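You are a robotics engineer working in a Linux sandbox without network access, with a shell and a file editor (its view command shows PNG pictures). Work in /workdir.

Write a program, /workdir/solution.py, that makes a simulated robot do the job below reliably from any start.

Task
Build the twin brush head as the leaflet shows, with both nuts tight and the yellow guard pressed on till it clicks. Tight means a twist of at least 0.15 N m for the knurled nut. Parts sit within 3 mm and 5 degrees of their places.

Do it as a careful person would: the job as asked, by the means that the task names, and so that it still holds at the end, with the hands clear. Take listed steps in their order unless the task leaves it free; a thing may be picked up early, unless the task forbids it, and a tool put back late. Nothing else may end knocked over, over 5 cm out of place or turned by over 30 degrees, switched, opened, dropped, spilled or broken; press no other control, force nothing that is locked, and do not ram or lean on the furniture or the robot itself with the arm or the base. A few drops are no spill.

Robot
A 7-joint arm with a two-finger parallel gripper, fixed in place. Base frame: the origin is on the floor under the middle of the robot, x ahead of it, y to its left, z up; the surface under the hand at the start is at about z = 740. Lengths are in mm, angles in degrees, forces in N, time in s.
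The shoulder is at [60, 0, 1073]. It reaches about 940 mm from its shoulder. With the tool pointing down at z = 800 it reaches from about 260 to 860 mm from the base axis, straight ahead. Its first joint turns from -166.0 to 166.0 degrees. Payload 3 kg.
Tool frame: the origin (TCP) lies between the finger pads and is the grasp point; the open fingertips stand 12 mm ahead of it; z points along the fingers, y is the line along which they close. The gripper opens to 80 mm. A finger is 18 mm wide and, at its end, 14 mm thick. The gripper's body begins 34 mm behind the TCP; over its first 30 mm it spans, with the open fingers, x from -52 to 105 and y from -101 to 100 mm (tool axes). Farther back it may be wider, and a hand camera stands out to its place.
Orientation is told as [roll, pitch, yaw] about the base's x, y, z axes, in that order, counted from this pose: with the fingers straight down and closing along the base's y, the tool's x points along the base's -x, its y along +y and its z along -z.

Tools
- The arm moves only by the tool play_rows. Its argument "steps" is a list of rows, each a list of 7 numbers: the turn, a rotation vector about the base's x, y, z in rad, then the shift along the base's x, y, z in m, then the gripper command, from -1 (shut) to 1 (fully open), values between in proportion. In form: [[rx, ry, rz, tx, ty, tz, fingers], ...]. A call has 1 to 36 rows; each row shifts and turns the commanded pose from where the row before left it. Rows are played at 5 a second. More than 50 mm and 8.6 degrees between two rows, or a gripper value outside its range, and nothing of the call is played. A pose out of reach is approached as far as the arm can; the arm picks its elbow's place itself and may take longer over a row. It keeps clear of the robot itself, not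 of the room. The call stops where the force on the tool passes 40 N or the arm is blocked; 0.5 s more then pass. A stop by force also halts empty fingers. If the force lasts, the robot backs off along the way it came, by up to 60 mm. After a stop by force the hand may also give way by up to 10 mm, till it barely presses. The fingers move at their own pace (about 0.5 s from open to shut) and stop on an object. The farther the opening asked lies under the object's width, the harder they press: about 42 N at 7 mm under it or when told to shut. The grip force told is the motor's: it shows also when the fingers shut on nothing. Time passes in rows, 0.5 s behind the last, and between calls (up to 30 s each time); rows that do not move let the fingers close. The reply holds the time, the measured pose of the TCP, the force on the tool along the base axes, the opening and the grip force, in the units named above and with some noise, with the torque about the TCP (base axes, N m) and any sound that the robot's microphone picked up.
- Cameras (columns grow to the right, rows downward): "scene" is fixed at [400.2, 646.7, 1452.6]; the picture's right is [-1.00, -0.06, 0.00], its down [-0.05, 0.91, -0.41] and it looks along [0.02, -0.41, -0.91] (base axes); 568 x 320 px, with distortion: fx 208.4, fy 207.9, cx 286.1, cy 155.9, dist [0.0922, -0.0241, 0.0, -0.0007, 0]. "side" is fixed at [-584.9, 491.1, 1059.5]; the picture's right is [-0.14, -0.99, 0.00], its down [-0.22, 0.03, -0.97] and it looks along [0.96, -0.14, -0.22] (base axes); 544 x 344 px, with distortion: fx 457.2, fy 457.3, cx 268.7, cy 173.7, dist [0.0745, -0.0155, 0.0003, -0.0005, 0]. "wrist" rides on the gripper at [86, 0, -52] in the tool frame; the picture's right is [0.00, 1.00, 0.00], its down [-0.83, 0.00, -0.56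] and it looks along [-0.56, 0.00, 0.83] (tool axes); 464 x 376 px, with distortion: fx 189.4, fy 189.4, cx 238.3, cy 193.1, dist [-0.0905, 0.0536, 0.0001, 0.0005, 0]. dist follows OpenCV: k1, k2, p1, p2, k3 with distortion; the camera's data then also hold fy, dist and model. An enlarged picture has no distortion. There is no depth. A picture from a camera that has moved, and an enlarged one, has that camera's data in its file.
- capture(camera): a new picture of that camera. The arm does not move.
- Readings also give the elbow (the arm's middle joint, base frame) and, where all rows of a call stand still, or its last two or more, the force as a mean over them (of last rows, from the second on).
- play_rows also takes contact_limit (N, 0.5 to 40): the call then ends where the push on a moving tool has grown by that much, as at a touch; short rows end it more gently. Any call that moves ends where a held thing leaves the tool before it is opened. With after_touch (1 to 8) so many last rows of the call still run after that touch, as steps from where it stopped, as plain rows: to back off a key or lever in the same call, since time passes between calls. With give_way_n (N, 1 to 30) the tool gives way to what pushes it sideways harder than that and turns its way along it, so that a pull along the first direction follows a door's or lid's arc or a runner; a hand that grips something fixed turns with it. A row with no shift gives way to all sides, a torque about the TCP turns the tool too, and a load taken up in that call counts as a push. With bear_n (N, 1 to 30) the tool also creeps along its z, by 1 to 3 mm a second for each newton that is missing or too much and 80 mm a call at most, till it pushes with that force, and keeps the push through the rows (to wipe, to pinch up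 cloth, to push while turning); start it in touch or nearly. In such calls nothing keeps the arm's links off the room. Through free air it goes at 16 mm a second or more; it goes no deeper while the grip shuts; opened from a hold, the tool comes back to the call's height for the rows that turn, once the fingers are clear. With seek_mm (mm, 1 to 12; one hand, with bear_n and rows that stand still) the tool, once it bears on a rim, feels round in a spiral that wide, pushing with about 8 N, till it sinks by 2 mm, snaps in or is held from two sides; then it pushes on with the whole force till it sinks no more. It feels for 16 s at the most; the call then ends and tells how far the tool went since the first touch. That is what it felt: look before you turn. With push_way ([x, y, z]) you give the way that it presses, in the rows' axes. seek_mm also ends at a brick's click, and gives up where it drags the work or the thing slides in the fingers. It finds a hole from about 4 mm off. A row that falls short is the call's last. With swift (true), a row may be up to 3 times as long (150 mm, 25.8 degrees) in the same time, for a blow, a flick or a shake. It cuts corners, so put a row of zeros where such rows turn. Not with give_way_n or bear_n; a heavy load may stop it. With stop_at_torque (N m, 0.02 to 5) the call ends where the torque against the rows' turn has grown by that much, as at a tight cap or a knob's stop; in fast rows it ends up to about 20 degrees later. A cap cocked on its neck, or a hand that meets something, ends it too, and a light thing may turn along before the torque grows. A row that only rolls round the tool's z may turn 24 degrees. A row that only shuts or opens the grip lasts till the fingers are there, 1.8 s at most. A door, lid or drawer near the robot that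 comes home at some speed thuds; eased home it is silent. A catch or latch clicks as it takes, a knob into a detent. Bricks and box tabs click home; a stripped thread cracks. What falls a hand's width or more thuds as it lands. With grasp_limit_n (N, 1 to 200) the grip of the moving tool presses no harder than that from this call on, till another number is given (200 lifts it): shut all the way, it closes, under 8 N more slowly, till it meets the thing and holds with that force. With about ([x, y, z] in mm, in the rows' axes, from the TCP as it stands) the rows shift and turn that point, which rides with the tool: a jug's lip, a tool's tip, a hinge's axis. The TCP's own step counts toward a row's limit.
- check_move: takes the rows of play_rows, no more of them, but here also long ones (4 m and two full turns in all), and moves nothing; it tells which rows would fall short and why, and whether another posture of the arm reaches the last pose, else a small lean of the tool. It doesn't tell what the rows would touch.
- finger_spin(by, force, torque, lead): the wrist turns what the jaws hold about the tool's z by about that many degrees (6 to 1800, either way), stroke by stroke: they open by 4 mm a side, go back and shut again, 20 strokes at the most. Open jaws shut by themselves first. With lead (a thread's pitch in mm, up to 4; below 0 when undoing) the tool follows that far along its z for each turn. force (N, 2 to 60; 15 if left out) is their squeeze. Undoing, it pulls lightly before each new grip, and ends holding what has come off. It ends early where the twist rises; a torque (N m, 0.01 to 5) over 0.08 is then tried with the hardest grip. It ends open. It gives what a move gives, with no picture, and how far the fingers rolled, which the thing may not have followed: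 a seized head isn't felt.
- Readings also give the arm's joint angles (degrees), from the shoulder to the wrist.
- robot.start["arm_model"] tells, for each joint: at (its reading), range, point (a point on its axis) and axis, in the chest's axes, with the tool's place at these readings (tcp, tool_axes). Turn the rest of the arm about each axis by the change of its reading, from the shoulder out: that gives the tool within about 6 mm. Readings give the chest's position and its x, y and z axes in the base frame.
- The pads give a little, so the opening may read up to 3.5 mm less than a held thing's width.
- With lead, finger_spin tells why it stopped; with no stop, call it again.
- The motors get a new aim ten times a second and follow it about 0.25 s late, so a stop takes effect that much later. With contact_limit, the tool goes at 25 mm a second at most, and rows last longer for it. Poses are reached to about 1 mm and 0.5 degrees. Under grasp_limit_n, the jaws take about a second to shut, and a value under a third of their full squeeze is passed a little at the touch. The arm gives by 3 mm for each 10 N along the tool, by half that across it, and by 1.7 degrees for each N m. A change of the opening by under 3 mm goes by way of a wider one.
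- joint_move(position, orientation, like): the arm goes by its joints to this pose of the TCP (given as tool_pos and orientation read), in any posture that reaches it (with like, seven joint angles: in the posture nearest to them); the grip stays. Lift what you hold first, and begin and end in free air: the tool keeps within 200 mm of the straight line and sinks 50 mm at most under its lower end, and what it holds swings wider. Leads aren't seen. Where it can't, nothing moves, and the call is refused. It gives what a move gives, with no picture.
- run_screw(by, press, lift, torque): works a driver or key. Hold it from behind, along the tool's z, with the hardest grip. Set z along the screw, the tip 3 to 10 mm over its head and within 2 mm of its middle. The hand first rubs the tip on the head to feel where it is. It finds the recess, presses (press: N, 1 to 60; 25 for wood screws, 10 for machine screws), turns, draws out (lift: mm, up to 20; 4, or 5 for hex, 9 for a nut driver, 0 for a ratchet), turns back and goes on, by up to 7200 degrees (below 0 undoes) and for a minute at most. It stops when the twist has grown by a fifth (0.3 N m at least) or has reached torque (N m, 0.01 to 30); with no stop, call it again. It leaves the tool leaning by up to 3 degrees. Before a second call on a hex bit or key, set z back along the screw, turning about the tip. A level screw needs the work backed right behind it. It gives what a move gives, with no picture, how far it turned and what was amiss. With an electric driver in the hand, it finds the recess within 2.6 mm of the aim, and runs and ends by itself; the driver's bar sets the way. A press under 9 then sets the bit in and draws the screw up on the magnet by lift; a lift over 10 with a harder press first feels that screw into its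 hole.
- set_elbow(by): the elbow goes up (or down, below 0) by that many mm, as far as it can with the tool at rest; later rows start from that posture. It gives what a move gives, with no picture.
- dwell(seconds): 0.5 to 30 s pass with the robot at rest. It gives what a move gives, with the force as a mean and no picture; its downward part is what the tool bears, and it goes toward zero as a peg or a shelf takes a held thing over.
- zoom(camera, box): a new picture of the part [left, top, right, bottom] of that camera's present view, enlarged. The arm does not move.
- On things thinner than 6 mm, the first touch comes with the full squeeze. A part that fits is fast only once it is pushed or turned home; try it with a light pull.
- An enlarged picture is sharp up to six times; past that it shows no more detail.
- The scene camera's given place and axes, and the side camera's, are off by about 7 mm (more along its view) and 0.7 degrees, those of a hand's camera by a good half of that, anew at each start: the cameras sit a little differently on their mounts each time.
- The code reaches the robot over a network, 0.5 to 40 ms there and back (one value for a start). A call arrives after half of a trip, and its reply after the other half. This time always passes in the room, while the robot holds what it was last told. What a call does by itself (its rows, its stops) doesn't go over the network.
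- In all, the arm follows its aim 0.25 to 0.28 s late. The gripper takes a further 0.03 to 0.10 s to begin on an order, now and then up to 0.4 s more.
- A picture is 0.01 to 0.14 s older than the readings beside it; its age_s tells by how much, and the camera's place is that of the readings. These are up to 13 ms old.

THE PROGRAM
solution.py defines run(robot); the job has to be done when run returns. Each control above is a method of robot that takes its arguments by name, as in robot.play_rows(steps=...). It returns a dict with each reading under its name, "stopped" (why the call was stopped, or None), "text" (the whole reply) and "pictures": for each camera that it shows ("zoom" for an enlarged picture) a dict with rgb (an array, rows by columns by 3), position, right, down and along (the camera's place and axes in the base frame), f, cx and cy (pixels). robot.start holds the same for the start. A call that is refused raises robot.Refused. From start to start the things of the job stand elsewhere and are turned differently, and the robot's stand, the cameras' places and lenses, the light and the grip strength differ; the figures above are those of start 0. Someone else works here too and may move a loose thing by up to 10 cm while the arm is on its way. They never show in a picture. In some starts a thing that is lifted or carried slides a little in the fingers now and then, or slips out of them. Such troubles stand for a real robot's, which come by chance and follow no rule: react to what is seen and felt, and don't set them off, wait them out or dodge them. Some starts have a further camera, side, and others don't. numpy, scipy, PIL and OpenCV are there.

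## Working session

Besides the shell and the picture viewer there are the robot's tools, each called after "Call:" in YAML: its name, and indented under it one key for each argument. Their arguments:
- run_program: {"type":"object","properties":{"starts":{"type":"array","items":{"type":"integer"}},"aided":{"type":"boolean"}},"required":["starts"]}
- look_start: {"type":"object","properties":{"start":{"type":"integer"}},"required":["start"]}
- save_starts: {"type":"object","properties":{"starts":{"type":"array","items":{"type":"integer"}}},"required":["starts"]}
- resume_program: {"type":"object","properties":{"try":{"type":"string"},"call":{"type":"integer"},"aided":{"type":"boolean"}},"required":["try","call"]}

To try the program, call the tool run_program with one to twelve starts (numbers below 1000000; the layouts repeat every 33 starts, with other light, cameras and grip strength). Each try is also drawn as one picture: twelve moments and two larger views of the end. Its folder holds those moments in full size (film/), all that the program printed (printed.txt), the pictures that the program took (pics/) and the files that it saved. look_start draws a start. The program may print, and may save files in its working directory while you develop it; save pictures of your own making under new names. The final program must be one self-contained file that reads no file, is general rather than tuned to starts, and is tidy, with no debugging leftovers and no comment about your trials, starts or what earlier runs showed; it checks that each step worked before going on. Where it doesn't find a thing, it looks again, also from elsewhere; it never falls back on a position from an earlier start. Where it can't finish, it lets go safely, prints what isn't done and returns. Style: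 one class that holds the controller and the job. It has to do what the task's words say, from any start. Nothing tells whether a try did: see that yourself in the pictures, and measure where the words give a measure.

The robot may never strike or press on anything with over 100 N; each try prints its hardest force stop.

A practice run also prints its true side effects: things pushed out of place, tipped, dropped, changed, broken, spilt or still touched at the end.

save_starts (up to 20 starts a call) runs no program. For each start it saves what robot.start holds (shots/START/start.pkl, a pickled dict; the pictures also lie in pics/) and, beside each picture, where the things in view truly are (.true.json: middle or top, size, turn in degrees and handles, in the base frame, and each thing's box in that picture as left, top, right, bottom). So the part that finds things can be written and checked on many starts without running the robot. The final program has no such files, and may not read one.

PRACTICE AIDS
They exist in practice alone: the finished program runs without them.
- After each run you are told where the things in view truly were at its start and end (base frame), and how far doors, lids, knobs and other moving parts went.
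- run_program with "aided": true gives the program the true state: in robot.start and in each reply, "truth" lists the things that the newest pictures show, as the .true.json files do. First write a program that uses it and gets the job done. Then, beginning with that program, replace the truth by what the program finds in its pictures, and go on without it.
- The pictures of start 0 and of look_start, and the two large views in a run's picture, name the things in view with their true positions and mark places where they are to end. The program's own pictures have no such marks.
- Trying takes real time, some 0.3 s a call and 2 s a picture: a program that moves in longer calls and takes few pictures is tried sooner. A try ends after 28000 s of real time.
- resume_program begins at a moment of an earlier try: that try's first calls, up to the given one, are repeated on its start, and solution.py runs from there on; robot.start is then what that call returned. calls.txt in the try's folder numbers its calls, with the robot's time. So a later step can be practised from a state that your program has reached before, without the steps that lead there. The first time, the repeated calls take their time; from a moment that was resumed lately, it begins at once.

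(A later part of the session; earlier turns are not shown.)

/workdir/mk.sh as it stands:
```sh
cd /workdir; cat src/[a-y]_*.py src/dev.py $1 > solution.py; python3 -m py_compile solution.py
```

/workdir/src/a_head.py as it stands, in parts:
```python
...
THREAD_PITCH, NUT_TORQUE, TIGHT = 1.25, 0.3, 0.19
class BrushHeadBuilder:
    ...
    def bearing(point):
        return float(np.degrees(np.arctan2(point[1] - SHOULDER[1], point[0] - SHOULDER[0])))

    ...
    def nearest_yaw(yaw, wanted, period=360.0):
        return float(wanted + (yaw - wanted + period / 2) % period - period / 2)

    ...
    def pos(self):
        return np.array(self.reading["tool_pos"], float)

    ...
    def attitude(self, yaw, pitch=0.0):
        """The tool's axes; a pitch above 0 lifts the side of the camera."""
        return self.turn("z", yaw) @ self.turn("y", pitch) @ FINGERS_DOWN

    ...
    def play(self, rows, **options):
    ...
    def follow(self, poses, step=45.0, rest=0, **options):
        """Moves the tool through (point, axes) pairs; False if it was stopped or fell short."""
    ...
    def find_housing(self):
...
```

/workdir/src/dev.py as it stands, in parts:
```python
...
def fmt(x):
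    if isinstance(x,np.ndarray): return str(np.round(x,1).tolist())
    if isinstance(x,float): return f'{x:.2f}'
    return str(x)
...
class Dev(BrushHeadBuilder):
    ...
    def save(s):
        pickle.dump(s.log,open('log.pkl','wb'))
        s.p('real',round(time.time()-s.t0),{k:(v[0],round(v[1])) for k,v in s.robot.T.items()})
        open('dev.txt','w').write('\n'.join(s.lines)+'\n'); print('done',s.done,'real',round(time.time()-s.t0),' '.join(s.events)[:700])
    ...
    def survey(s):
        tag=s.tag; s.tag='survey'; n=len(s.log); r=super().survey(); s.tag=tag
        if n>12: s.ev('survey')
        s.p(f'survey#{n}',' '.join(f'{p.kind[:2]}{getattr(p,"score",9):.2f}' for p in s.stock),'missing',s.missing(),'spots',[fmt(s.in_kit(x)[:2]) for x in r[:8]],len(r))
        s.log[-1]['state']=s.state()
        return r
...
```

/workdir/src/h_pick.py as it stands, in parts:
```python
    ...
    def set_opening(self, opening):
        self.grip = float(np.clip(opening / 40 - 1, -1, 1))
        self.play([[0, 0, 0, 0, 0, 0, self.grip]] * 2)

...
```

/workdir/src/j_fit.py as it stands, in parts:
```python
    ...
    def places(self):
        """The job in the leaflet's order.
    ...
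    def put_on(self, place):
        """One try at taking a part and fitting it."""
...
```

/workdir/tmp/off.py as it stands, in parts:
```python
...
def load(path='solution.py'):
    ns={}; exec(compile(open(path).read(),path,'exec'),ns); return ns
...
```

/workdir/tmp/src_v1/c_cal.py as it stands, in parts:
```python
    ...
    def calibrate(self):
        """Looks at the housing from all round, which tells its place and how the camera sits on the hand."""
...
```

Call:
run_program:
  starts: [9,13,14,15,16,17,18,19]

```text
start 9: the program ran to its end; ended at 974 s after 424 calls; force stops 0; side effects: none; picture: runs/023_start9/film.png
truly, at the start (base frame, mm): steel wire wheel middle [211.0, 409.0, 747.0], turned -145.0 degrees; spacer collar middle [323.0, 447.0, 747.0], turned -13.0 degrees; steel wire wheel middle [68.0, 439.0, 747.0], turned 115.0 degrees; spacer collar middle [365.0, 137.0, 747.0], turned -147.0 degrees; brass wire wheel middle [143.0, 548.0, 747.0], turned 39.0 degrees; spacer collar middle [609.0, 313.0, 747.0], turned 31.0 degrees; brass wire wheel middle [354.0, 633.0, 747.0], turned 33.0 degrees; spacer collar middle [637.0, 69.0, 747.0], turned -106.0 degrees; red nylon wheel middle [259.0, 589.0, 747.0], turned 48.0 degrees; spacer collar middle [351.0, 279.0, 747.0], turned 95.0 degrees; red nylon wheel middle [255.0, 300.0, 747.0], turned 56.0 degrees; spacer collar middle [506.0, 222.0, 747.0], turned 1.0 degrees; guide roller middle [789.0, 280.0, 760.0], turned 35.0 degrees; guide roller middle [492.0, 47.0, 760.0], turned -158.0 degrees; knurled nut middle [766.0, 230.0, 750.0], turned 151.0 degrees; knurled nut middle [370.0, 200.0, 750.0], turned 136.0 degrees
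truly, at the end (base frame, mm): steel wire wheel middle [400.0, 385.0, 790.0], turned -105.0 degrees; spacer collar middle [400.0, 385.0, 804.0], turned 135.0 degrees; steel wire wheel middle [435.0, 350.0, 804.0], turned 135.0 degrees; spacer collar middle [434.0, 350.0, 846.0], turned -105.0 degrees; brass wire wheel middle [435.0, 350.0, 832.0], turned 75.0 degrees; spacer collar middle [400.0, 385.0, 832.0], turned -165.0 degrees; brass wire wheel middle [400.0, 385.0, 818.0], turned 75.0 degrees; spacer collar middle [400.0, 385.0, 860.0], turned -105.0 degrees; red nylon wheel middle [435.0, 350.0, 860.0], turned 77.0 degrees; spacer collar middle [434.0, 350.0, 790.0], turned 135.0 degrees; red nylon wheel middle [400.0, 385.0, 846.0], turned 135.0 degrees; spacer collar middle [434.0, 350.0, 818.0], turned 136.0 degrees; guide roller middle [392.0, 319.0, 800.0], turned 29.0 degrees; guide roller middle [369.0, 343.0, 800.0], turned -155.0 degrees; knurled nut middle [435.0, 350.0, 878.0], turned -117.0 degrees; knurled nut middle [400.0, 385.0, 878.0], turned -161.0 degrees
done 17 real 1505 STOP: the torque grew by the amount@656 STOP: the torque grew by the amount@879 heard:snap@967

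start 13: the program ran to its end; ended at 1192 s after 490 calls; force stops 0; side effects: none; picture: runs/023_start13/film.png
truly, at the start (base frame, mm): steel wire wheel middle [298.0, 528.0, 747.0], turned -124.0 degrees; spacer collar middle [578.0, 355.0, 747.0], turned 69.0 degrees; steel wire wheel middle [192.0, 595.0, 747.0], turned 107.0 degrees; spacer collar middle [407.0, 406.0, 747.0], turned 168.0 degrees; brass wire wheel middle [244.0, 691.0, 747.0], turned 36.0 degrees; spacer collar middle [625.0, 496.0, 747.0], turned -103.0 degrees; brass wire wheel middle [117.0, 784.0, 747.0], turned -65.0 degrees; spacer collar middle [341.0, 689.0, 747.0], turned -60.0 degrees; red nylon wheel middle [97.0, 669.0, 747.0], turned 69.0 degrees; spacer collar middle [216.0, 477.0, 747.0], turned -113.0 degrees; red nylon wheel middle [546.0, 620.0, 747.0], turned -62.0 degrees; spacer collar middle [428.0, 263.0, 747.0], turned 31.0 degrees; guide roller middle [524.0, 203.0, 760.0], turned 77.0 degrees; guide roller middle [499.0, 285.0, 760.0], turned 102.0 degrees; knurled nut middle [547.0, 307.0, 750.0], turned 114.0 degrees; knurled nut middle [597.0, 260.0, 750.0], turned 151.0 degrees
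truly, at the end (base frame, mm): steel wire wheel middle [400.0, 597.0, 790.0], turned 15.0 degrees; spacer collar middle [400.0, 597.0, 832.0], turned 135.0 degrees; steel wire wheel middle [434.0, 563.0, 804.0], turned 135.0 degrees; spacer collar middle [400.0, 597.0, 804.0], turned -103.0 degrees; brass wire wheel middle [400.0, 597.0, 818.0], turned 75.0 degrees; spacer collar middle [400.0, 597.0, 860.0], turned 135.0 degrees; brass wire wheel middle [434.0, 562.0, 832.0], turned -45.0 degrees; spacer collar middle [435.0, 562.0, 790.0], turned 135.0 degrees; red nylon wheel middle [435.0, 562.0, 860.0], turned 76.0 degrees; spacer collar middle [434.0, 562.0, 818.0], turned -105.0 degrees; red nylon wheel middle [400.0, 597.0, 846.0], turned -105.0 degrees; spacer collar middle [435.0, 562.0, 846.0], turned 135.0 degrees; guide roller middle [392.0, 531.0, 800.0], turned 54.0 degrees; guide roller middle [368.0, 555.0, 800.0], turned 69.0 degrees; knurled nut middle [400.0, 597.0, 878.0], turned -161.0 degrees; knurled nut middle [435.0, 562.0, 878.0], turned -109.0 degrees
done 17 real 1808 rescue:col@232 setdown:col@253 ex:col@289 nograsp:col@302 survey@335 ex:col@367 STOP: the torque grew by the amount@891 STOP: the torque grew by the amount@1094 heard:snap@1184

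start 14: the program ran to its end; ended at 934 s after 438 calls; force stops 0; side effects: none; picture: runs/023_start14/film.png
truly, at the start (base frame, mm): steel wire wheel middle [195.0, 791.0, 747.0], turned 79.0 degrees; spacer collar middle [276.0, 325.0, 747.0], turned -119.0 degrees; steel wire wheel middle [255.0, 416.0, 747.0], turned 158.0 degrees; spacer collar middle [481.0, 99.0, 747.0], turned 170.0 degrees; brass wire wheel middle [21.0, 734.0, 747.0], turned -32.0 degrees; spacer collar middle [300.0, 258.0, 747.0], turned -19.0 degrees; brass wire wheel middle [41.0, 628.0, 747.0], turned 175.0 degrees; spacer collar middle [455.0, 184.0, 747.0], turned 64.0 degrees; red nylon wheel middle [157.0, 592.0, 747.0], turned 134.0 degrees; spacer collar middle [154.0, 466.0, 747.0], turned 142.0 degrees; red nylon wheel middle [351.0, 677.0, 747.0], turned 48.0 degrees; spacer collar middle [668.0, 375.0, 747.0], turned 149.0 degrees; guide roller middle [553.0, 333.0, 760.0], turned -69.0 degrees; guide roller middle [184.0, 375.0, 760.0], turned -160.0 degrees; knurled nut middle [591.0, 439.0, 750.0], turned 155.0 degrees; knurled nut middle [372.0, 317.0, 750.0], turned -89.0 degrees
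truly, at the end (base frame, mm): steel wire wheel middle [329.0, 527.0, 804.0], turned 135.0 degrees; spacer collar middle [294.0, 562.0, 804.0], turned -106.0 degrees; steel wire wheel middle [294.0, 562.0, 790.0], turned -105.0 degrees; spacer collar middle [294.0, 562.0, 860.0], turned -105.0 degrees; brass wire wheel middle [328.0, 527.0, 832.0], turned -45.0 degrees; spacer collar middle [329.0, 527.0, 818.0], turned 14.0 degrees; brass wire wheel middle [294.0, 562.0, 818.0], turned -165.0 degrees; spacer collar middle [294.0, 562.0, 832.0], turned 135.0 degrees; red nylon wheel middle [329.0, 527.0, 860.0], turned -105.0 degrees; spacer collar middle [329.0, 527.0, 790.0], turned -165.0 degrees; red nylon wheel middle [294.0, 562.0, 846.0], turned -105.0 degrees; spacer collar middle [328.0, 527.0, 846.0], turned -105.0 degrees; guide roller middle [286.0, 495.0, 800.0], turned -64.0 degrees; guide roller middle [263.0, 520.0, 800.0], turned 127.0 degrees; knurled nut middle [329.0, 527.0, 878.0], turned -146.0 degrees; knurled nut middle [294.0, 562.0, 878.0], turned -27.0 degrees
done 17 real 1537 slid:col@363 STOP: the torque grew by the amount@639 STOP: the torque grew by the amount@833 heard:snap@927

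start 15: the program ran to its end; ended at 1236 s after 425 calls; force stops 0; side effects: none; picture: runs/023_start15/film.png
truly, at the start (base frame, mm): steel wire wheel middle [561.0, 481.0, 747.0], turned -144.0 degrees; spacer collar middle [287.0, 299.0, 747.0], turned -44.0 degrees; steel wire wheel middle [265.0, 539.0, 747.0], turned 144.0 degrees; spacer collar middle [349.0, 279.0, 747.0], turned 105.0 degrees; brass wire wheel middle [214.0, 674.0, 747.0], turned 133.0 degrees; spacer collar middle [456.0, 308.0, 747.0], turned 61.0 degrees; brass wire wheel middle [254.0, 759.0, 747.0], turned 131.0 degrees; spacer collar middle [566.0, 153.0, 747.0], turned 143.0 degrees; red nylon wheel middle [155.0, 552.0, 747.0], turned 139.0 degrees; spacer collar middle [492.0, 175.0, 747.0], turned 148.0 degrees; red nylon wheel middle [368.0, 642.0, 747.0], turned -4.0 degrees; spacer collar middle [528.0, 205.0, 747.0], turned -79.0 degrees; guide roller middle [577.0, 53.0, 760.0], turned 90.0 degrees; guide roller middle [748.0, 219.0, 760.0], turned 61.0 degrees; knurled nut middle [715.0, 376.0, 750.0], turned -57.0 degrees; knurled nut middle [635.0, 87.0, 750.0], turned 81.0 degrees
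truly, at the end (base frame, mm): steel wire wheel middle [400.0, 456.0, 790.0], turned -165.0 degrees; spacer collar middle [434.0, 421.0, 818.0], turned 15.0 degrees; steel wire wheel middle [434.0, 421.0, 804.0], turned -165.0 degrees; spacer collar middle [400.0, 456.0, 804.0], turned 135.0 degrees; brass wire wheel middle [400.0, 456.0, 818.0], turned 135.0 degrees; spacer collar middle [435.0, 421.0, 790.0], turned 76.0 degrees; brass wire wheel middle [434.0, 421.0, 832.0], turned 135.0 degrees; spacer collar middle [400.0, 456.0, 860.0], turned -105.0 degrees; red nylon wheel middle [435.0, 421.0, 860.0], turned 135.0 degrees; spacer collar middle [434.0, 421.0, 846.0], turned -165.0 degrees; red nylon wheel middle [400.0, 456.0, 846.0], turned 15.0 degrees; spacer collar middle [400.0, 456.0, 832.0], turned 15.0 degrees; guide roller middle [577.0, 53.0, 760.0], turned 90.0 degrees; guide roller middle [748.0, 219.0, 760.0], turned 61.0 degrees; knurled nut middle [400.0, 456.0, 878.0], turned -176.0 degrees; knurled nut middle [435.0, 421.0, 878.0], turned -137.0 degrees
Stopped: a nut is stuck on its stud. Not done: the right nut, the left roller, the right roller, the guard.
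done 13 real 1883 rescue:nut@406 setdown:nut@431 ex:nut@465 STOP: the torque grew by the amount@678 survey@1196 ex:nut@1229

start 16: the program ran to its end; ended at 967 s after 449 calls; force stops 0; side effects: none; picture: runs/023_start16/film.png
truly, at the start (base frame, mm): steel wire wheel middle [615.0, -96.0, 747.0], turned 34.0 degrees; spacer collar middle [399.0, -416.0, 747.0], turned 175.0 degrees; steel wire wheel middle [437.0, -270.0, 747.0], turned 178.0 degrees; spacer collar middle [508.0, -617.0, 747.0], turned -4.0 degrees; brass wire wheel middle [825.0, -54.0, 747.0], turned 43.0 degrees; spacer collar middle [342.0, -406.0, 747.0], turned 130.0 degrees; brass wire wheel middle [837.0, -197.0, 747.0], turned -65.0 degrees; spacer collar middle [753.0, -369.0, 747.0], turned -102.0 degrees; red nylon wheel middle [744.0, -143.0, 747.0], turned 57.0 degrees; spacer collar middle [528.0, -81.0, 747.0], turned -108.0 degrees; red nylon wheel middle [524.0, -221.0, 747.0], turned -157.0 degrees; spacer collar middle [442.0, -463.0, 747.0], turned -116.0 degrees; guide roller middle [415.0, -604.0, 760.0], turned -66.0 degrees; guide roller middle [295.0, -493.0, 760.0], turned -155.0 degrees; knurled nut middle [317.0, -338.0, 750.0], turned 80.0 degrees; knurled nut middle [510.0, -395.0, 750.0], turned 41.0 degrees
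truly, at the end (base frame, mm): steel wire wheel middle [598.0, -328.0, 804.0], turned 45.0 degrees; spacer collar middle [597.0, -328.0, 818.0], turned -135.0 degrees; steel wire wheel middle [633.0, -294.0, 790.0], turned -135.0 degrees; spacer collar middle [632.0, -294.0, 860.0], turned -15.0 degrees; brass wire wheel middle [598.0, -328.0, 832.0], turned 46.0 degrees; spacer collar middle [598.0, -329.0, 846.0], turned -135.0 degrees; brass wire wheel middle [632.0, -294.0, 818.0], turned -15.0 degrees; spacer collar middle [598.0, -329.0, 790.0], turned -75.0 degrees; red nylon wheel middle [597.0, -329.0, 860.0], turned 45.0 degrees; spacer collar middle [632.0, -294.0, 832.0], turned -74.0 degrees; red nylon wheel middle [632.0, -294.0, 846.0], turned -75.0 degrees; spacer collar middle [632.0, -294.0, 804.0], turned -75.0 degrees; guide roller middle [590.0, -263.0, 800.0], turned 179.0 degrees; guide roller middle [567.0, -287.0, 800.0], turned 180.0 degrees; knurled nut middle [598.0, -329.0, 878.0], turned 133.0 degrees; knurled nut middle [632.0, -294.0, 878.0], turned 67.0 degrees
done 17 real 1453 nograsp:ste@87 survey@121 ex:ste@149 STOP: the torque grew by the amount@670 STOP: the torque grew by the amount@874 heard:snap@959

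start 17: the program ran to its end; ended at 875 s after 503 calls; force stops 1, the hardest at 40 N; side effects: none; picture: runs/023_start17/film.png
truly, at the start (base frame, mm): steel wire wheel middle [232.0, 582.0, 747.0], turned 7.0 degrees; spacer collar middle [534.0, 366.0, 747.0], turned -116.0 degrees; steel wire wheel middle [396.0, 709.0, 747.0], turned 128.0 degrees; spacer collar middle [312.0, 370.0, 747.0], turned -118.0 degrees; brass wire wheel middle [144.0, 686.0, 747.0], turned -59.0 degrees; spacer collar middle [700.0, 403.0, 747.0], turned -1.0 degrees; brass wire wheel middle [213.0, 830.0, 747.0], turned -94.0 degrees; spacer collar middle [291.0, 676.0, 747.0], turned 128.0 degrees; red nylon wheel middle [67.0, 626.0, 747.0], turned -35.0 degrees; spacer collar middle [596.0, 411.0, 747.0], turned 95.0 degrees; red nylon wheel middle [337.0, 766.0, 747.0], turned -33.0 degrees; spacer collar middle [628.0, 311.0, 747.0], turned 178.0 degrees; guide roller middle [506.0, 220.0, 760.0], turned -74.0 degrees; guide roller middle [621.0, 151.0, 760.0], turned -173.0 degrees; knurled nut middle [551.0, 565.0, 750.0], turned 147.0 degrees; knurled nut middle [692.0, 324.0, 750.0], turned 156.0 degrees
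truly, at the end (base frame, mm): 
Stopped: the arm was stopped on its way: stopped in row 8: the force on the tool passed its limit at 40 N (the readings are from after the stop); the commanded pose is now the measured one. Not done: the red wheel of layer 6 on the right, the left nut, the right nut, the left roller, the right roller, the guard.
done 11 real 1141 rescue:gua@69 setdown:gua@100 ex:gua@133 rescue:bra@133 setdown:bra@163 ex:bra@198 rescue:red@198 setdown:red@221 ex:red@261 heard:thud@312 nograsp:col@313 survey@349 ex:col@380 nograsp:ste@451 survey@485 ex:ste@516 STOP: the held thing left the tool;@645 STOP: the held thing left the tool;@778 heard:thud@778 unseated@780 unseated@783 survey@819 ex:red@845 rescue:red@852 STOP: the held thing left the tool;@872 STOP: the force on the tool passed @874

start 18: the program ran to its end; ended at 1108 s after 472 calls; force stops 2, the hardest at 40 N; side effects: none; picture: runs/023_start18/film.png
truly, at the start (base frame, mm): steel wire wheel middle [250.0, 596.0, 747.0], turned 71.0 degrees; spacer collar middle [635.0, 69.0, 747.0], turned -104.0 degrees; steel wire wheel middle [366.0, 521.0, 747.0], turned -128.0 degrees; spacer collar middle [319.0, 358.0, 747.0], turned -24.0 degrees; brass wire wheel middle [154.0, 552.0, 747.0], turned 140.0 degrees; spacer collar middle [749.0, 323.0, 747.0], turned 164.0 degrees; brass wire wheel middle [385.0, 756.0, 747.0], turned 122.0 degrees; spacer collar middle [549.0, 230.0, 747.0], turned 141.0 degrees; red nylon wheel middle [242.0, 436.0, 747.0], turned -94.0 degrees; spacer collar middle [427.0, 217.0, 747.0], turned 28.0 degrees; red nylon wheel middle [592.0, 492.0, 747.0], turned 154.0 degrees; spacer collar middle [725.0, 416.0,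 747.0], turned -146.0 degrees; guide roller middle [471.0, 284.0, 760.0], turned -140.0 degrees; guide roller middle [713.0, 163.0, 760.0], turned 7.0 degrees; knurled nut middle [726.0, 264.0, 750.0], turned 133.0 degrees; knurled nut middle [691.0, 212.0, 750.0], turned -24.0 degrees
truly, at the end (base frame, mm): steel wire wheel middle [506.0, 421.0, 804.0], turned 135.0 degrees; spacer collar middle [470.0, 456.0, 860.0], turned -45.0 degrees; steel wire wheel middle [471.0, 456.0, 790.0], turned 15.0 degrees; spacer collar middle [506.0, 421.0, 790.0], turned 15.0 degrees; brass wire wheel middle [506.0, 421.0, 832.0], turned 135.0 degrees; spacer collar middle [505.0, 421.0, 846.0], turned 75.0 degrees; brass wire wheel middle [471.0, 456.0, 818.0], turned -165.0 degrees; spacer collar middle [471.0, 456.0, 804.0], turned -104.0 degrees; red nylon wheel middle [505.0, 421.0, 860.0], turned -46.0 degrees; spacer collar middle [505.0, 421.0, 818.0], turned 75.0 degrees; red nylon wheel middle [471.0, 456.0, 846.0], turned 75.0 degrees; guide roller middle [439.0, 414.0, 800.0], turned -175.0 degrees; guide roller middle [463.0, 390.0, 800.0], turned 18.0 degrees; knurled nut middle [505.0, 421.0, 878.0], turned 103.0 degrees; knurled nut middle [471.0, 456.0, 878.0], turned -8.0 degrees; yellow guard middle [512.0, 463.0, 828.0], turned -45.0 degrees
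done 17 real 1632 rescue:bra@63 setdown:bra@97 ex:bra@129 rescue:col@382 setdown:col@402 STOP: the force on the tool passed @420 STOP: the force on the tool passed @420 ex:col@435 rescue:nut@522 setdown:nut@546 ex:nut@584 STOP: the torque grew by the amount@798 STOP: the torque grew by the amount@1018 heard:snap@1100

start 19: the program ran to its end; ended at 892 s after 405 calls; force stops 0; side effects: none; picture: runs/023_start19/film.png
truly, at the start (base frame, mm): steel wire wheel middle [661.0, 513.0, 747.0], turned -16.0 degrees; spacer collar middle [586.0, 11.0, 747.0], turned 132.0 degrees; steel wire wheel middle [726.0, 305.0, 747.0], turned -34.0 degrees; spacer collar middle [540.0, -90.0, 747.0], turned 19.0 degrees; brass wire wheel middle [427.0, 484.0, 747.0], turned 0.0 degrees; spacer collar middle [699.0, 153.0, 747.0], turned -48.0 degrees; brass wire wheel middle [671.0, 424.0, 747.0], turned 178.0 degrees; spacer collar middle [489.0, 164.0, 747.0], turned 57.0 degrees; red nylon wheel middle [570.0, 438.0, 747.0], turned 76.0 degrees; spacer collar middle [637.0, 342.0, 747.0], turned -78.0 degrees; red nylon wheel middle [432.0, 266.0, 747.0], turned 135.0 degrees; spacer collar middle [440.0, 27.0, 747.0], turned -82.0 degrees; guide roller middle [613.0, 70.0, 760.0], turned 134.0 degrees; guide roller middle [639.0, -166.0, 760.0], turned -66.0 degrees; knurled nut middle [718.0, 42.0, 750.0], turned -120.0 degrees; knurled nut middle [694.0, -22.0, 750.0], turned -78.0 degrees
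truly, at the end (base frame, mm): steel wire wheel middle [605.0, 191.0, 804.0], turned -30.0 degrees; spacer collar middle [605.0, 239.0, 832.0], turned 149.0 degrees; steel wire wheel middle [605.0, 239.0, 790.0], turned 90.0 degrees; spacer collar middle [605.0, 239.0, 860.0], turned -90.0 degrees; brass wire wheel middle [605.0, 190.0, 832.0], turned -30.0 degrees; spacer collar middle [605.0, 190.0, 790.0], turned -90.0 degrees; brass wire wheel middle [605.0, 239.0, 818.0], turned -150.0 degrees; spacer collar middle [605.0, 239.0, 804.0], turned 150.0 degrees; red nylon wheel middle [605.0, 190.0, 860.0], turned 90.0 degrees; spacer collar middle [605.0, 190.0, 818.0], turned 89.0 degrees; red nylon wheel middle [605.0, 239.0, 846.0], turned -150.0 degrees; spacer collar middle [605.0, 190.0, 846.0], turned -30.0 degrees; guide roller middle [553.0, 232.0, 800.0], turned 66.0 degrees; guide roller middle [553.0, 198.0, 800.0], turned -17.0 degrees; knurled nut middle [605.0, 239.0, 878.0], turned -56.0 degrees; knurled nut middle [605.0, 190.0, 878.0], turned -56.0 degrees
done 17 real 1385 STOP: the torque grew by the amount@594 STOP: the torque grew by the amount@797 heard:snap@884
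```

```bash
cd /workdir; grep -h -E "^   spin|^  tighten" runs/023_*/dev.txt | cut -c1-130; echo == 15; sed -n '/== the right nut/,$p' runs/023_start15/dev.txt | cut -c1-250; echo == 17; tail -42 runs/023_start17/dev.txt | cut -c1-250; echo == 18; grep -B12 -A8 "F passed" runs/023_start18/dev.txt | cut -c1-250
```

```text
  tighten t 588.2 kit [-24.5, -0.1, 155.2] o [0.1, 1.0, 135.1] F [-0.1, -0.6, 0.0] gap 23.4 21.6 STOP r 6: F changed by as much as
   spin 850.0 None resists False z 152.63
   spin 850.0 None resists False z 149.53
   spin 463.0 it turns too hard, or the strokes slip, at about 0.29 N m resists False z 148.33
   spin 850.0 None resists False z 148.83
   spin 850.0 None resists True z 149.63
  tighten t 923.0 kit [23.8, -0.1, 155.4] o [0.0, 0.6, 134.6] F [-0.9, 1.3, 0.3] gap 23.4 21.8 STOP r 7: F changed by as much as w
   spin 850.0 None resists False z 152.93
   spin 850.0 None resists False z 150.33
   spin 550.0 it turns too hard, or the strokes slip, at about 0.26 N m resists True z 149.63
  tighten t 461.4 kit [-26.3, 0.1, 155.7] o [-0.4, 0.5, 135.2] F [-0.7, 0.0, -0.2] gap 23.2 30.3 
   spin 850.0 None resists False z 153.20
   spin 850.0 None resists False z 150.90
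   spin 499.0 it turns too hard, or the strokes slip, at about 0.28 N m resists True z 150.20
  tighten t 667.7 kit [22.8, -0.0, 154.8] o [0.1, 0.4, 134.9] F [-0.2, 0.2, -0.3] gap 23.4 31.2 STOP r 5: F changed by as much as 
   spin 850.0 None resists False z 151.60
   spin 850.0 None resists False z 149.20
   spin 427.0 the twist at the wrist rose to the torque asked for resists True z 147.40
  tighten t 494.3 kit [-24.6, -0.3, 155.6] o [-0.1, 0.8, 135.1] F [-1.6, -1.3, -0.8] gap 23.3 20.8 
   spin 850.0 None resists False z 153.14
   spin 850.0 None resists False z 150.84
   spin 663.0 it turns too hard, or the strokes slip, at about 0.26 N m resists True z 149.54
  tighten t 708.1 kit [24.8, -0.3, 155.7] o [0.3, 1.3, 134.9] F [-0.9, 0.0, -2.0] gap 23.3 21.1 STOP r 6: F changed by as much as 
   spin 850.0 None resists False z 154.04
   spin 850.0 None resists False z 151.64
   spin 570.0 it turns too hard, or the strokes slip, at about 0.27 N m resists False z 150.54
   spin 850.0 None resists False z 149.64
   spin 850.0 None resists False z 150.44
   spin 850.0 None resists False z 151.04
   spin 760.0 it turns too hard, or the strokes slip, at about 0.25 N m resists False z 150.24
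  tighten t 489.1 kit [-24.0, 0.3, 154.2] o [0.1, 0.4, 44.8] F [-1.1, 0.8, 0.2] gap 23.4 42.1 STOP r 6: F changed by as much as wa
   spin 850.0 None resists False z 150.89
   spin 850.0 None resists False z 149.69
   spin 464.0 the twist at the wrist rose to the torque asked for resists True z 148.79
  tighten t 697.6 kit [24.1, 0.3, 155.8] o [-0.2, 0.1, 44.9] F [-1.2, 1.0, 0.3] gap 22.6 42.4 STOP r 6: F changed by as much as wa
   spin 850.0 None resists False z 153.19
   spin 850.0 None resists False z 151.19
   spin 562.0 the twist at the wrist rose to the torque asked for resists True z 149.29
  tighten t 613.0 kit [-24.3, -0.2, 155.1] o [-0.2, 1.1, 134.7] F [0.0, -0.3, -0.9] gap 23.3 38.8 STOP r 6: F changed by as much a
   spin 850.0 None resists False z 151.17
   spin 850.0 None resists False z 147.87
   spin 521.0 the twist at the wrist rose to the torque asked for resists True z 147.77
  tighten t 828.1 kit [23.8, -0.2, 156.3] o [0.3, 0.6, 134.9] F [0.1, 0.4, 0.0] gap 22.9 38.6 STOP r 6: F changed by as much as wa
   spin 850.0 None resists False z 154.47
   spin 850.0 None resists False z 151.87
   spin 850.0 None resists True z 149.97
  tighten t 430.4 kit [-24.3, 0.4, 155.5] o [0.0, 1.1, 89.7] F [0.6, 0.0, -0.3] gap 23.6 26.1 STOP r 6: F changed by as much as wa
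   spin 850.0 None resists False z 152.75
   spin 850.0 None resists False z 150.75
   spin 420.0 it turns too hard, or the strokes slip, at about 0.24 N m resists True z 149.95
  tighten t 625.6 kit [24.9, 0.4, 156.0] o [-0.1, 1.7, 90.1] F [1.1, -0.2, -0.7] gap 22.9 25.8 STOP r 6: F changed by as much as w
   spin 850.0 None resists False z 153.25
   spin 850.0 None resists False z 151.05
   spin 473.0 it turns too hard, or the strokes slip, at about 0.27 N m resists True z 150.05
  tighten t 462.9 kit [-22.9, -0.2, 154.9] o [-0.4, 1.1, 134.9] F [-0.9, -0.7, 1.1] gap 23.0 40.1 STOP r 6: F changed by as much a
   spin 850.0 None resists False z 151.97
   spin 850.0 None resists False z 149.07
   spin 850.0 None resists True z 148.87
  tighten t 685.8 kit [24.8, -0.2, 156.4] o [-0.1, 0.9, 134.7] F [-0.9, -0.6, 2.0] gap 22.8 39.9 
   spin 850.0 None resists False z 153.17
   spin 850.0 None resists False z 149.77
   spin 850.0 None resists True z 148.77
== 15
== the right nut
grasp nut [634.3, 87.6, 0.0] r 581 turn -15 along 0.0 t 689.2
  fit#81 nut bench q0.73/1.00 d [0.5, -0.5, -0.1] rot [-0.0, 0.0, 0.0] gap 40.3
  fit#82 nut hand q0.69/1.00 d [1.2, -0.2, -0.3] rot [-0.0, -0.9, 0.0] gap 23.3
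   stop t 708.1 kit [24.8, -0.3, 155.7] o [0.3, 1.3, 134.9] F [-0.9, 0.0, -2.0] gap 23.3 21.1 STOP r 6: F changed by as much as was asked; th
  tighten t 708.1 kit [24.8, -0.3, 155.7] o [0.3, 1.3, 134.9] F [-0.9, 0.0, -2.0] gap 23.3 21.1 STOP r 6: F changed by as much as was asked; th
   spin 850.0 None resists False z 154.04
   spin 850.0 None resists False z 151.64
   spin 570.0 it turns too hard, or the strokes slip, at about 0.27 N m resists False z 150.54
   spin 850.0 None resists False z 149.64
   spin 850.0 None resists False z 150.44
   spin 850.0 None resists False z 151.04
   spin 760.0 it turns too hard, or the strokes slip, at about 0.25 N m resists False z 150.24
   False None [61.3, 19.1, -13.2, 121.9, 6.9, 42.6, 32.3] None
  release t 1158.0 kit [24.9, 0.2, 150.2] o [-1.5, 2.6, 11.1] F [0.3, -0.5, -0.5] gap 36.1 0.0 
   foot 129.67 elbow J3 -13.2
## survey
survey#83 gu1.00 ro0.97 ro0.95 missing ['nut'] spots ['[0.0, 0.0]'] 1
examine#98 [0.0, 0.0] r 566 ['nut0.84'] cpu 6.4 -> ('nut', '[24.3, 0.6, 137.0]', 'up', [0.03, -0.05, 1.0])
## ex:nut
real 1883 {'play_rows': (312, 736), 'zoom': (102, 150), 'joint_move': (1, 2), 'finger_spin': (10, 907)}
== 17
  release t 697.0 kit [-24.2, 0.0, 116.2] o [0.8, 0.1, 129.1] F [-2.5, -0.1, -1.2] gap 56.8 35.8 
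   foot 100.18 elbow J3 -9.5
  fit#115 red wheel seat q0.92/0.65 d [-0.2, 0.2, -0.0] rot [0.0, 0.0, 0.5] gap 64.7
== the collar of layer 5 on the right
grasp collar [629.1, 309.6, 0.0] r 648 turn 35 along 0.0 t 703.6
  fit#117 collar bench q1.00/0.98 d [0.9, 1.5, -0.1] rot [-0.0, 0.0, -5.0] gap 39.8
  fit#118 collar hand q0.92/1.00 d [0.1, -0.1, -0.3] rot [-0.2, -0.1, -5.3] gap 23.1
  release t 724.2 kit [24.0, -0.4, 114.3] o [-0.1, -0.3, 140.5] F [-2.0, 1.4, 0.6] gap 23.1 36.4 
   foot 99.58 elbow J3 -8.0
  fit#119 collar seat q0.90/0.69 d [0.2, 0.1, 0.0] rot [0.0, 0.0, 1.3] gap 32.0
== the collar of layer 6 on the left
grasp collar [701.1, 401.6, 0.0] r 757 turn 45 along 0.0 t 731.4
  fit#121 collar bench q1.00/1.00 d [1.5, 0.6, -0.0] rot [-0.0, -0.0, -18.2] gap 39.8
  fit#122 collar hand q0.85/1.00 d [-0.0, -0.2, -0.2] rot [-0.1, 0.1, -17.5] gap 22.3
  release t 751.6 kit [-23.7, 0.1, 128.3] o [-0.2, 0.0, 152.3] F [-3.0, 1.1, -0.5] gap 22.3 36.1 
   foot 112.99 elbow J3 -5.2
  fit#123 collar seat q0.88/0.75 d [0.4, 0.3, -0.0] rot [0.0, -0.0, -0.7] gap 32.6
== the red wheel of layer 6 on the right
  squared -42.9 -7.2
grasp red wheel [607.1, 63.6, 0.0] r 551 turn 45 along 0.0 t 763.6
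  fit#125 red wheel bench q1.00/1.00 d [0.8, 0.4, -0.1] rot [-0.0, 0.0, -3.7] gap 72.4
   stop t 777.5 kit [25.1, -1.1, 174.1] o [-0.6, -0.2, 138.9] F [-0.1, -0.1, -0.7] gap 0.2 26.5 STOP r 12: the held thing left the tool; the commanded pose is no
## STOP: the held thing left the tool;
## heard:thud
  release t 777.5 kit [25.1, -1.1, 174.1] o [-0.6, -0.2, 138.9] F [-0.1, -0.1, -0.7] gap 0.2 26.5 STOP r 12: the held thing left the tool; the commanded pose is no
   foot 158.84 elbow J3 22.9
  fit#126 red wheel seat q0.48/0.62 d [1.8, 0.6, 0.0] rot [0.0, -0.0, 1.3] gap 65.2
## unseated
  fit#127 red wheel seat q0.25/0.50 d [0.2, 2.2, -0.0] rot [0.0, 0.0, 0.1] gap 65.2
## unseated
## survey
survey#128 gu1.00 nu0.99 ro0.99 nu0.98 ro0.97 missing ['red wheel'] spots ['[99.4, -4.3]', '[0.0, 0.0]'] 2
examine#143 [99.4, -4.3] r 609 ['red1.00'] cpu 1.6 -> ('red wheel', '[99.9, -4.5, 10.2]', 'up', [0.16, -0.02, 0.99])
## ex:red
  plan_rescue red wheel ('[103.8, -4.4, 16.7]', 'dir', [-0.31, 0.02, -0.95], 'line', [-0.05, -1.0, 0.0], 57.0)
## rescue:red
   stop t 872.2 kit [136.4, -5.8, 117.3] o [0.0, -18.0, 131.8] F [0.8, 0.2, 0.2] gap 0.0 27.7 STOP r 7: the held thing left the tool; the commanded pose is now
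## STOP: the held thing left the tool;
  RESCUE FAILED t 872.2 kit [136.4, -5.8, 117.3] o [0.0, -18.0, 131.8] F [0.8, 0.2, 0.2] gap 0.0 27.7 STOP r 7: the held thing left the tool; the commanded pose is now
   stop t 874.3 kit [-16.7, 0.6, 168.1] o [-1.2, 0.6, 119.1] F [-0.2, -0.5, 0.5] gap 0.0 0.0 STOP r 8: F passed its limit at 40 N (the readi
## STOP: the force on the tool passed 
real 1141 {'play_rows': (351, 790), 'zoom': (148, 225), 'joint_move': (4, 8)}
== 18
  fit#60 red wheel bench q1.00/1.00 d [-0.1, -1.3, -0.2] rot [-0.0, 0.1, -13.5] gap 72.6
  fit#61 red wheel hand q1.00/1.00 d [0.5, -0.2, -0.4] rot [0.1, -0.1, -13.3] gap 56.6
  release t 375.1 kit [-24.6, -0.3, 114.7] o [0.2, 0.0, 148.0] F [-0.9, -0.1, -0.3] gap 56.6 38.7 
   foot 99.88 elbow J3 12.5
  fit#62 red wheel seat q0.85/0.67 d [-0.3, -0.0, -0.0] rot [0.0, 0.0, -0.1] gap 64.2
== the collar of layer 5 on the right
  plan_rescue collar ('[266.9, 103.5, 14.0]', 'dir', [-0.09, -0.06, -0.99], 'line', [0.54, -0.84, 0.0], 24.0)
## rescue:col
## setdown:col
  plan_set_down ('[266.3, -137.3]', 'r', 541, 'z', '14.39', 'turn', 0, 'pitch', -6) gap 23.1
  release t 419.1 kit [265.3, -137.2, 13.5] o [-0.2, -5.9, 16.4] F [0.8, 0.0, 1.5] gap 23.1 39.5 
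   foot -0.00 elbow J3 -5.3
   stop t 419.9 kit [265.1, -137.5, 14.7] o [0.0, -5.9, 16.5] F [-0.5, 1.4, 1.7] gap 32.1 0.1 STOP r 2: F passed its limit at 40 N (the readi
## STOP: the force on the tool passed 
   stop t 420.5 kit [265.1, -137.5, 12.9] o [-0.1, -5.8, 16.5] F [-0.3, -1.2, 0.6] gap 32.1 0.0 STOP r 1: F passed its limit at 40 N (the readi
## STOP: the force on the tool passed 
  rescued t 420.5 kit [265.1, -137.5, 12.9] o [-0.1, -5.8, 16.5] F [-0.3, -1.2, 0.6] gap 32.1 0.0 STOP r 1: F passed its limit at 40 N (the readi
examine#64 [266.3, -137.3] r 541 ['col1.23'] cpu 2.9 -> ('collar', '[263.0, -133.5, 7.1]', 'up', [-0.0, -0.02, 1.0])
## ex:col
grasp collar [579.7, 158.4, 10.4] r 543 turn 45 along 0.0 t 443.9
  fit#69 collar bench q0.98/1.00 d [-0.6, 0.2, -0.1] rot [-0.0, 0.0, 11.8] gap 39.9
  fit#70 collar hand q0.85/1.00 d [0.5, 0.1, -0.2] rot [-0.2, -0.2, 12.3] gap 22.7
  release t 463.7 kit [24.6, -0.6, 115.0] o [0.4, 0.3, 122.8] F [-1.2, 2.7, 0.3] gap 22.4 38.7 
   foot 99.45 elbow J3 -2.2
  fit#71 collar seat q0.88/0.60 d [0.1, -0.2, 0.1] rot [0.0, 0.0, 0.7] gap 31.3
```

View /workdir/runs/023_start17/film.png

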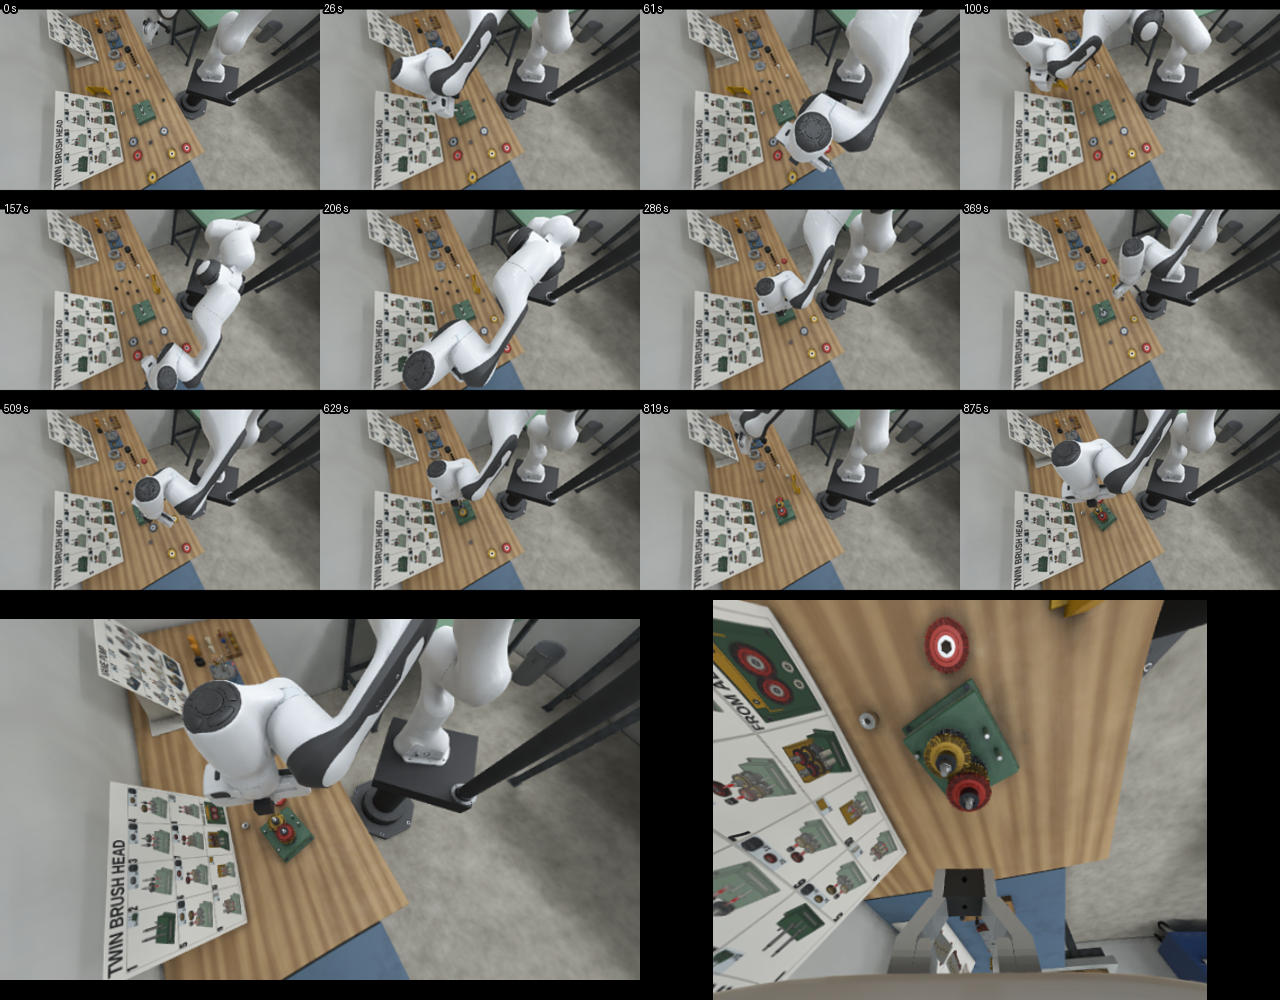

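```bash
cd /workdir && grep -n "over=" src/*.py | cut -c1-170; cat > tmp/x9.py <<'EOF'
class X(Dev):
    def twist(s,step,thr):
        s.set_opening(0); n=max(3,int(12/step))
        r=not BrushHeadBuilder.play(s,[[0,0,-np.radians(step),0,0,0,-1]]*n,stop_at_torque=thr)
        s.set_opening(36); s.follow([(s.pos,s.attitude(s.y0))],rest=2)
        return int(r)
    def tighten(s,place):
        for k in range(5):
            s.reading = s.robot.finger_spin(by=850, force=15, torque=NUT_TORQUE, lead=THREAD_PITCH)
            s.yaw = s.nearest_yaw(s.reading["orientation"][2], s.bearing(s.pos) + 45); s.y0=s.yaw
            st=s.reading['stopped']; print(st,fmt(s.pos[2]-s.bench_z),[s.twist(6,.1),s.twist(3,.08)])
            if st: break
        for z in (150.5,147.5):
            s.follow([(np.array([*s.pos[:2],s.bench_z+z]),s.axes)],rest=2)
            for step in (1,3,6):
                print('z',z,'step',step,{thr:sum(s.twist(step,thr) for _ in range(3)) for thr in (.15,.18,.21)})
        return True
def run(robot):
    b=X(robot)
    try:
        b.find_housing(); b.calibrate(); b.survey()
        p=b.places()[13]
        print(b.put_on(p))
    finally: b.save()
EOF
sh mk.sh tmp/x9.py
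```

```text
src/a_head.py:197:    def travel(self, point, yaw, pitch=None, over=0.0, rest=0):
src/g_stray.py:160:                self.travel([*point[:2], self.bench_z + 215], yaw, over=self.bench_z + CARRY_Z + 10, rest=3)
src/h_pick.py:15:        self.travel([*spot[:2], self.bench_z + CARRY_Z + 35], bearing, over=self.bench_z + CARRY_Z + 10, rest=3)
src/h_pick.py:135:        self.travel([*point[:2], height], self.nearest_yaw(yaw, self.bearing(point) + 50), over=height - 3)
src/i_rescue.py:136:        self.travel(top, self.nearest_yaw(yaw, self.bearing(top) + 50), over=top[2] - 5)
```

Call:
run_program:
  starts: [15,13]

```text
start 15: the program ran to its end; ended at 108 s after 55 calls; force stops 0; side effects: none; picture: runs/024_start15/film.png
truly, at the start (base frame, mm): steel wire wheel middle [561.0, 481.0, 747.0], turned -144.0 degrees; spacer collar middle [287.0, 299.0, 747.0], turned -44.0 degrees; steel wire wheel middle [265.0, 539.0, 747.0], turned 144.0 degrees; spacer collar middle [349.0, 279.0, 747.0], turned 105.0 degrees; brass wire wheel middle [214.0, 674.0, 747.0], turned 133.0 degrees; spacer collar middle [456.0, 308.0, 747.0], turned 61.0 degrees; brass wire wheel middle [254.0, 759.0, 747.0], turned 131.0 degrees; spacer collar middle [566.0, 153.0, 747.0], turned 143.0 degrees; red nylon wheel middle [155.0, 552.0, 747.0], turned 139.0 degrees; spacer collar middle [492.0, 175.0, 747.0], turned 148.0 degrees; red nylon wheel middle [368.0, 642.0, 747.0], turned -4.0 degrees; spacer collar middle [528.0, 205.0, 747.0], turned -79.0 degrees; guide roller middle [577.0, 53.0, 760.0], turned 90.0 degrees; guide roller middle [748.0, 219.0, 760.0], turned 61.0 degrees; knurled nut middle [715.0, 376.0, 750.0], turned -57.0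 degrees; knurled nut middle [635.0, 87.0, 750.0], turned 81.0 degrees
truly, at the end (base frame, mm): steel wire wheel middle [561.0, 481.0, 747.0], turned -144.0 degrees; spacer collar middle [287.0, 299.0, 747.0], turned -44.0 degrees; steel wire wheel middle [265.0, 539.0, 747.0], turned 144.0 degrees; spacer collar middle [349.0, 279.0, 747.0], turned 105.0 degrees; brass wire wheel middle [214.0, 674.0, 747.0], turned 133.0 degrees; spacer collar middle [456.0, 308.0, 747.0], turned 61.0 degrees; brass wire wheel middle [254.0, 759.0, 747.0], turned 131.0 degrees; spacer collar middle [566.0, 153.0, 747.0], turned 143.0 degrees; red nylon wheel middle [155.0, 552.0, 747.0], turned 139.0 degrees; spacer collar middle [492.0, 175.0, 747.0], turned 148.0 degrees; red nylon wheel middle [368.0, 642.0, 747.0], turned -4.0 degrees; spacer collar middle [528.0, 205.0, 747.0], turned -79.0 degrees; guide roller middle [577.0, 53.0, 760.0], turned 90.0 degrees; guide roller middle [748.0, 219.0, 760.0], turned 61.0 degrees; knurled nut middle [653.0, 414.0, 750.0], turned -68.0 degrees; knurled nut middle [635.0, 87.0, 750.0], turned 81.0 degrees
False
done 0 real 113 rescue:nut@83

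start 13: the program ran to its end; ended at 618 s after 315 calls; force stops 0; side effects: none; picture: runs/024_start13/film.png
truly, at the start (base frame, mm): steel wire wheel middle [298.0, 528.0, 747.0], turned -124.0 degrees; spacer collar middle [578.0, 355.0, 747.0], turned 69.0 degrees; steel wire wheel middle [192.0, 595.0, 747.0], turned 107.0 degrees; spacer collar middle [407.0, 406.0, 747.0], turned 168.0 degrees; brass wire wheel middle [244.0, 691.0, 747.0], turned 36.0 degrees; spacer collar middle [625.0, 496.0, 747.0], turned -103.0 degrees; brass wire wheel middle [117.0, 784.0, 747.0], turned -65.0 degrees; spacer collar middle [341.0, 689.0, 747.0], turned -60.0 degrees; red nylon wheel middle [97.0, 669.0, 747.0], turned 69.0 degrees; spacer collar middle [216.0, 477.0, 747.0], turned -113.0 degrees; red nylon wheel middle [546.0, 620.0, 747.0], turned -62.0 degrees; spacer collar middle [428.0, 263.0, 747.0], turned 31.0 degrees; guide roller middle [524.0, 203.0, 760.0], turned 77.0 degrees; guide roller middle [499.0, 285.0, 760.0], turned 102.0 degrees; knurled nut middle [547.0, 307.0, 750.0], turned 114.0 degrees; knurled nut middle [597.0, 260.0, 750.0], turned 151.0 degrees
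truly, at the end (base frame, mm): steel wire wheel middle [298.0, 528.0, 747.0], turned -124.0 degrees; spacer collar middle [578.0, 355.0, 747.0], turned 69.0 degrees; steel wire wheel middle [192.0, 595.0, 747.0], turned 107.0 degrees; spacer collar middle [407.0, 406.0, 747.0], turned 168.0 degrees; brass wire wheel middle [244.0, 691.0, 747.0], turned 36.0 degrees; spacer collar middle [625.0, 496.0, 747.0], turned -103.0 degrees; brass wire wheel middle [117.0, 784.0, 747.0], turned -65.0 degrees; spacer collar middle [341.0, 689.0, 747.0], turned -60.0 degrees; red nylon wheel middle [97.0, 669.0, 747.0], turned 69.0 degrees; spacer collar middle [216.0, 477.0, 747.0], turned -113.0 degrees; red nylon wheel middle [546.0, 620.0, 747.0], turned -62.0 degrees; spacer collar middle [428.0, 263.0, 747.0], turned 31.0 degrees; guide roller middle [524.0, 203.0, 760.0], turned 77.0 degrees; guide roller middle [499.0, 285.0, 760.0], turned 102.0 degrees; knurled nut middle [435.0, 561.0, 878.0], turned -159.0 degrees; knurled nut middle [597.0, 260.0, 750.0], turned 151.0 degrees
None 151.95 [0, 0]
None 148.25 [0, 0]
it turns too hard, or the strokes slip, at about 0.28 N m 148.95 [1, 1]
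z 150.5 step 1 {0.15: 3, 0.18: 0, 0.21: 0}
z 150.5 step 3 {0.15: 3, 0.18: 0, 0.21: 0}
z 150.5 step 6 {0.15: 3, 0.18: 3, 0.21: 3}
z 147.5 step 1 {0.15: 3, 0.18: 3, 0.21: 1}
z 147.5 step 3 {0.15: 3, 0.18: 3, 0.21: 0}
z 147.5 step 6 {0.15: 3, 0.18: 3, 0.21: 3}
True
done 0 real 633
```

```bash
cd /workdir && python3 - <<'EOF'
import pickle,glob,numpy as np
R=[]
for f in glob.glob('runs/020_*/log.pkl')+glob.glob('runs/018_start11/log.pkl'):
    for l in pickle.load(open(f,'rb')):
        r=l['reading']; R.append([*r['joint angles'],*r['orientation']])
R=np.array(R); J=R[:,:7]
d=(R[:,9]-(J[:,0]+J[:,2]-J[:,6])+180)%360-180
print(len(R),np.percentile(d,[0,1,50,99,100])); print(np.percentile(J,[0,1,50,99,100],axis=0))
k=np.argsort(-abs(d))[:5]; print(R[k],d[k])
EOF
```

```text
1805 [-30.7   -19.288   0.3    23.     40.4  ]
[[-142.4    -98.2   -132.8     53.1    -81.8      8.9   -192.5  ]
 [ -78.796  -77.292 -125.456   60.804  -78.396   14.708 -188.892]
 [  37.3     16.9     -2.4    112.1     -1.3     51.7     -2.3  ]
 [ 163.7     54.496   35.38   163.796   25.692  105.492  118.5  ]
 [ 163.9     90.5     80.9    170.8     90.     109.1    119.   ]]
[[ 1.534e+02 -4.530e+01 -1.220e+02  1.252e+02 -5.900e+01  4.460e+01
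  -1.120e+01  2.000e-01  1.000e-01  8.300e+01]
 [ 2.240e+01  2.900e+00  1.160e+01  1.445e+02 -3.440e+01  1.360e+01
   5.110e+01  0.000e+00 -2.230e+01  1.500e+01]
 [-5.430e+01 -1.400e+00  1.010e+01  1.503e+02 -3.360e+01  1.190e+01
   5.000e+01 -1.000e-01 -2.210e+01 -6.230e+01]
 [ 3.930e+01  8.670e+01 -9.660e+01  1.270e+02  8.330e+01  9.340e+01
   1.187e+02  0.000e+00 -1.000e-01  1.533e+02]
 [ 1.960e+01  1.300e+00  2.200e+00  1.469e+02 -3.170e+01  1.260e+01
   4.840e+01  3.000e-01 -2.200e+01  3.200e+00]] [ 40.4  32.1  31.9 -30.7  29.8]
```

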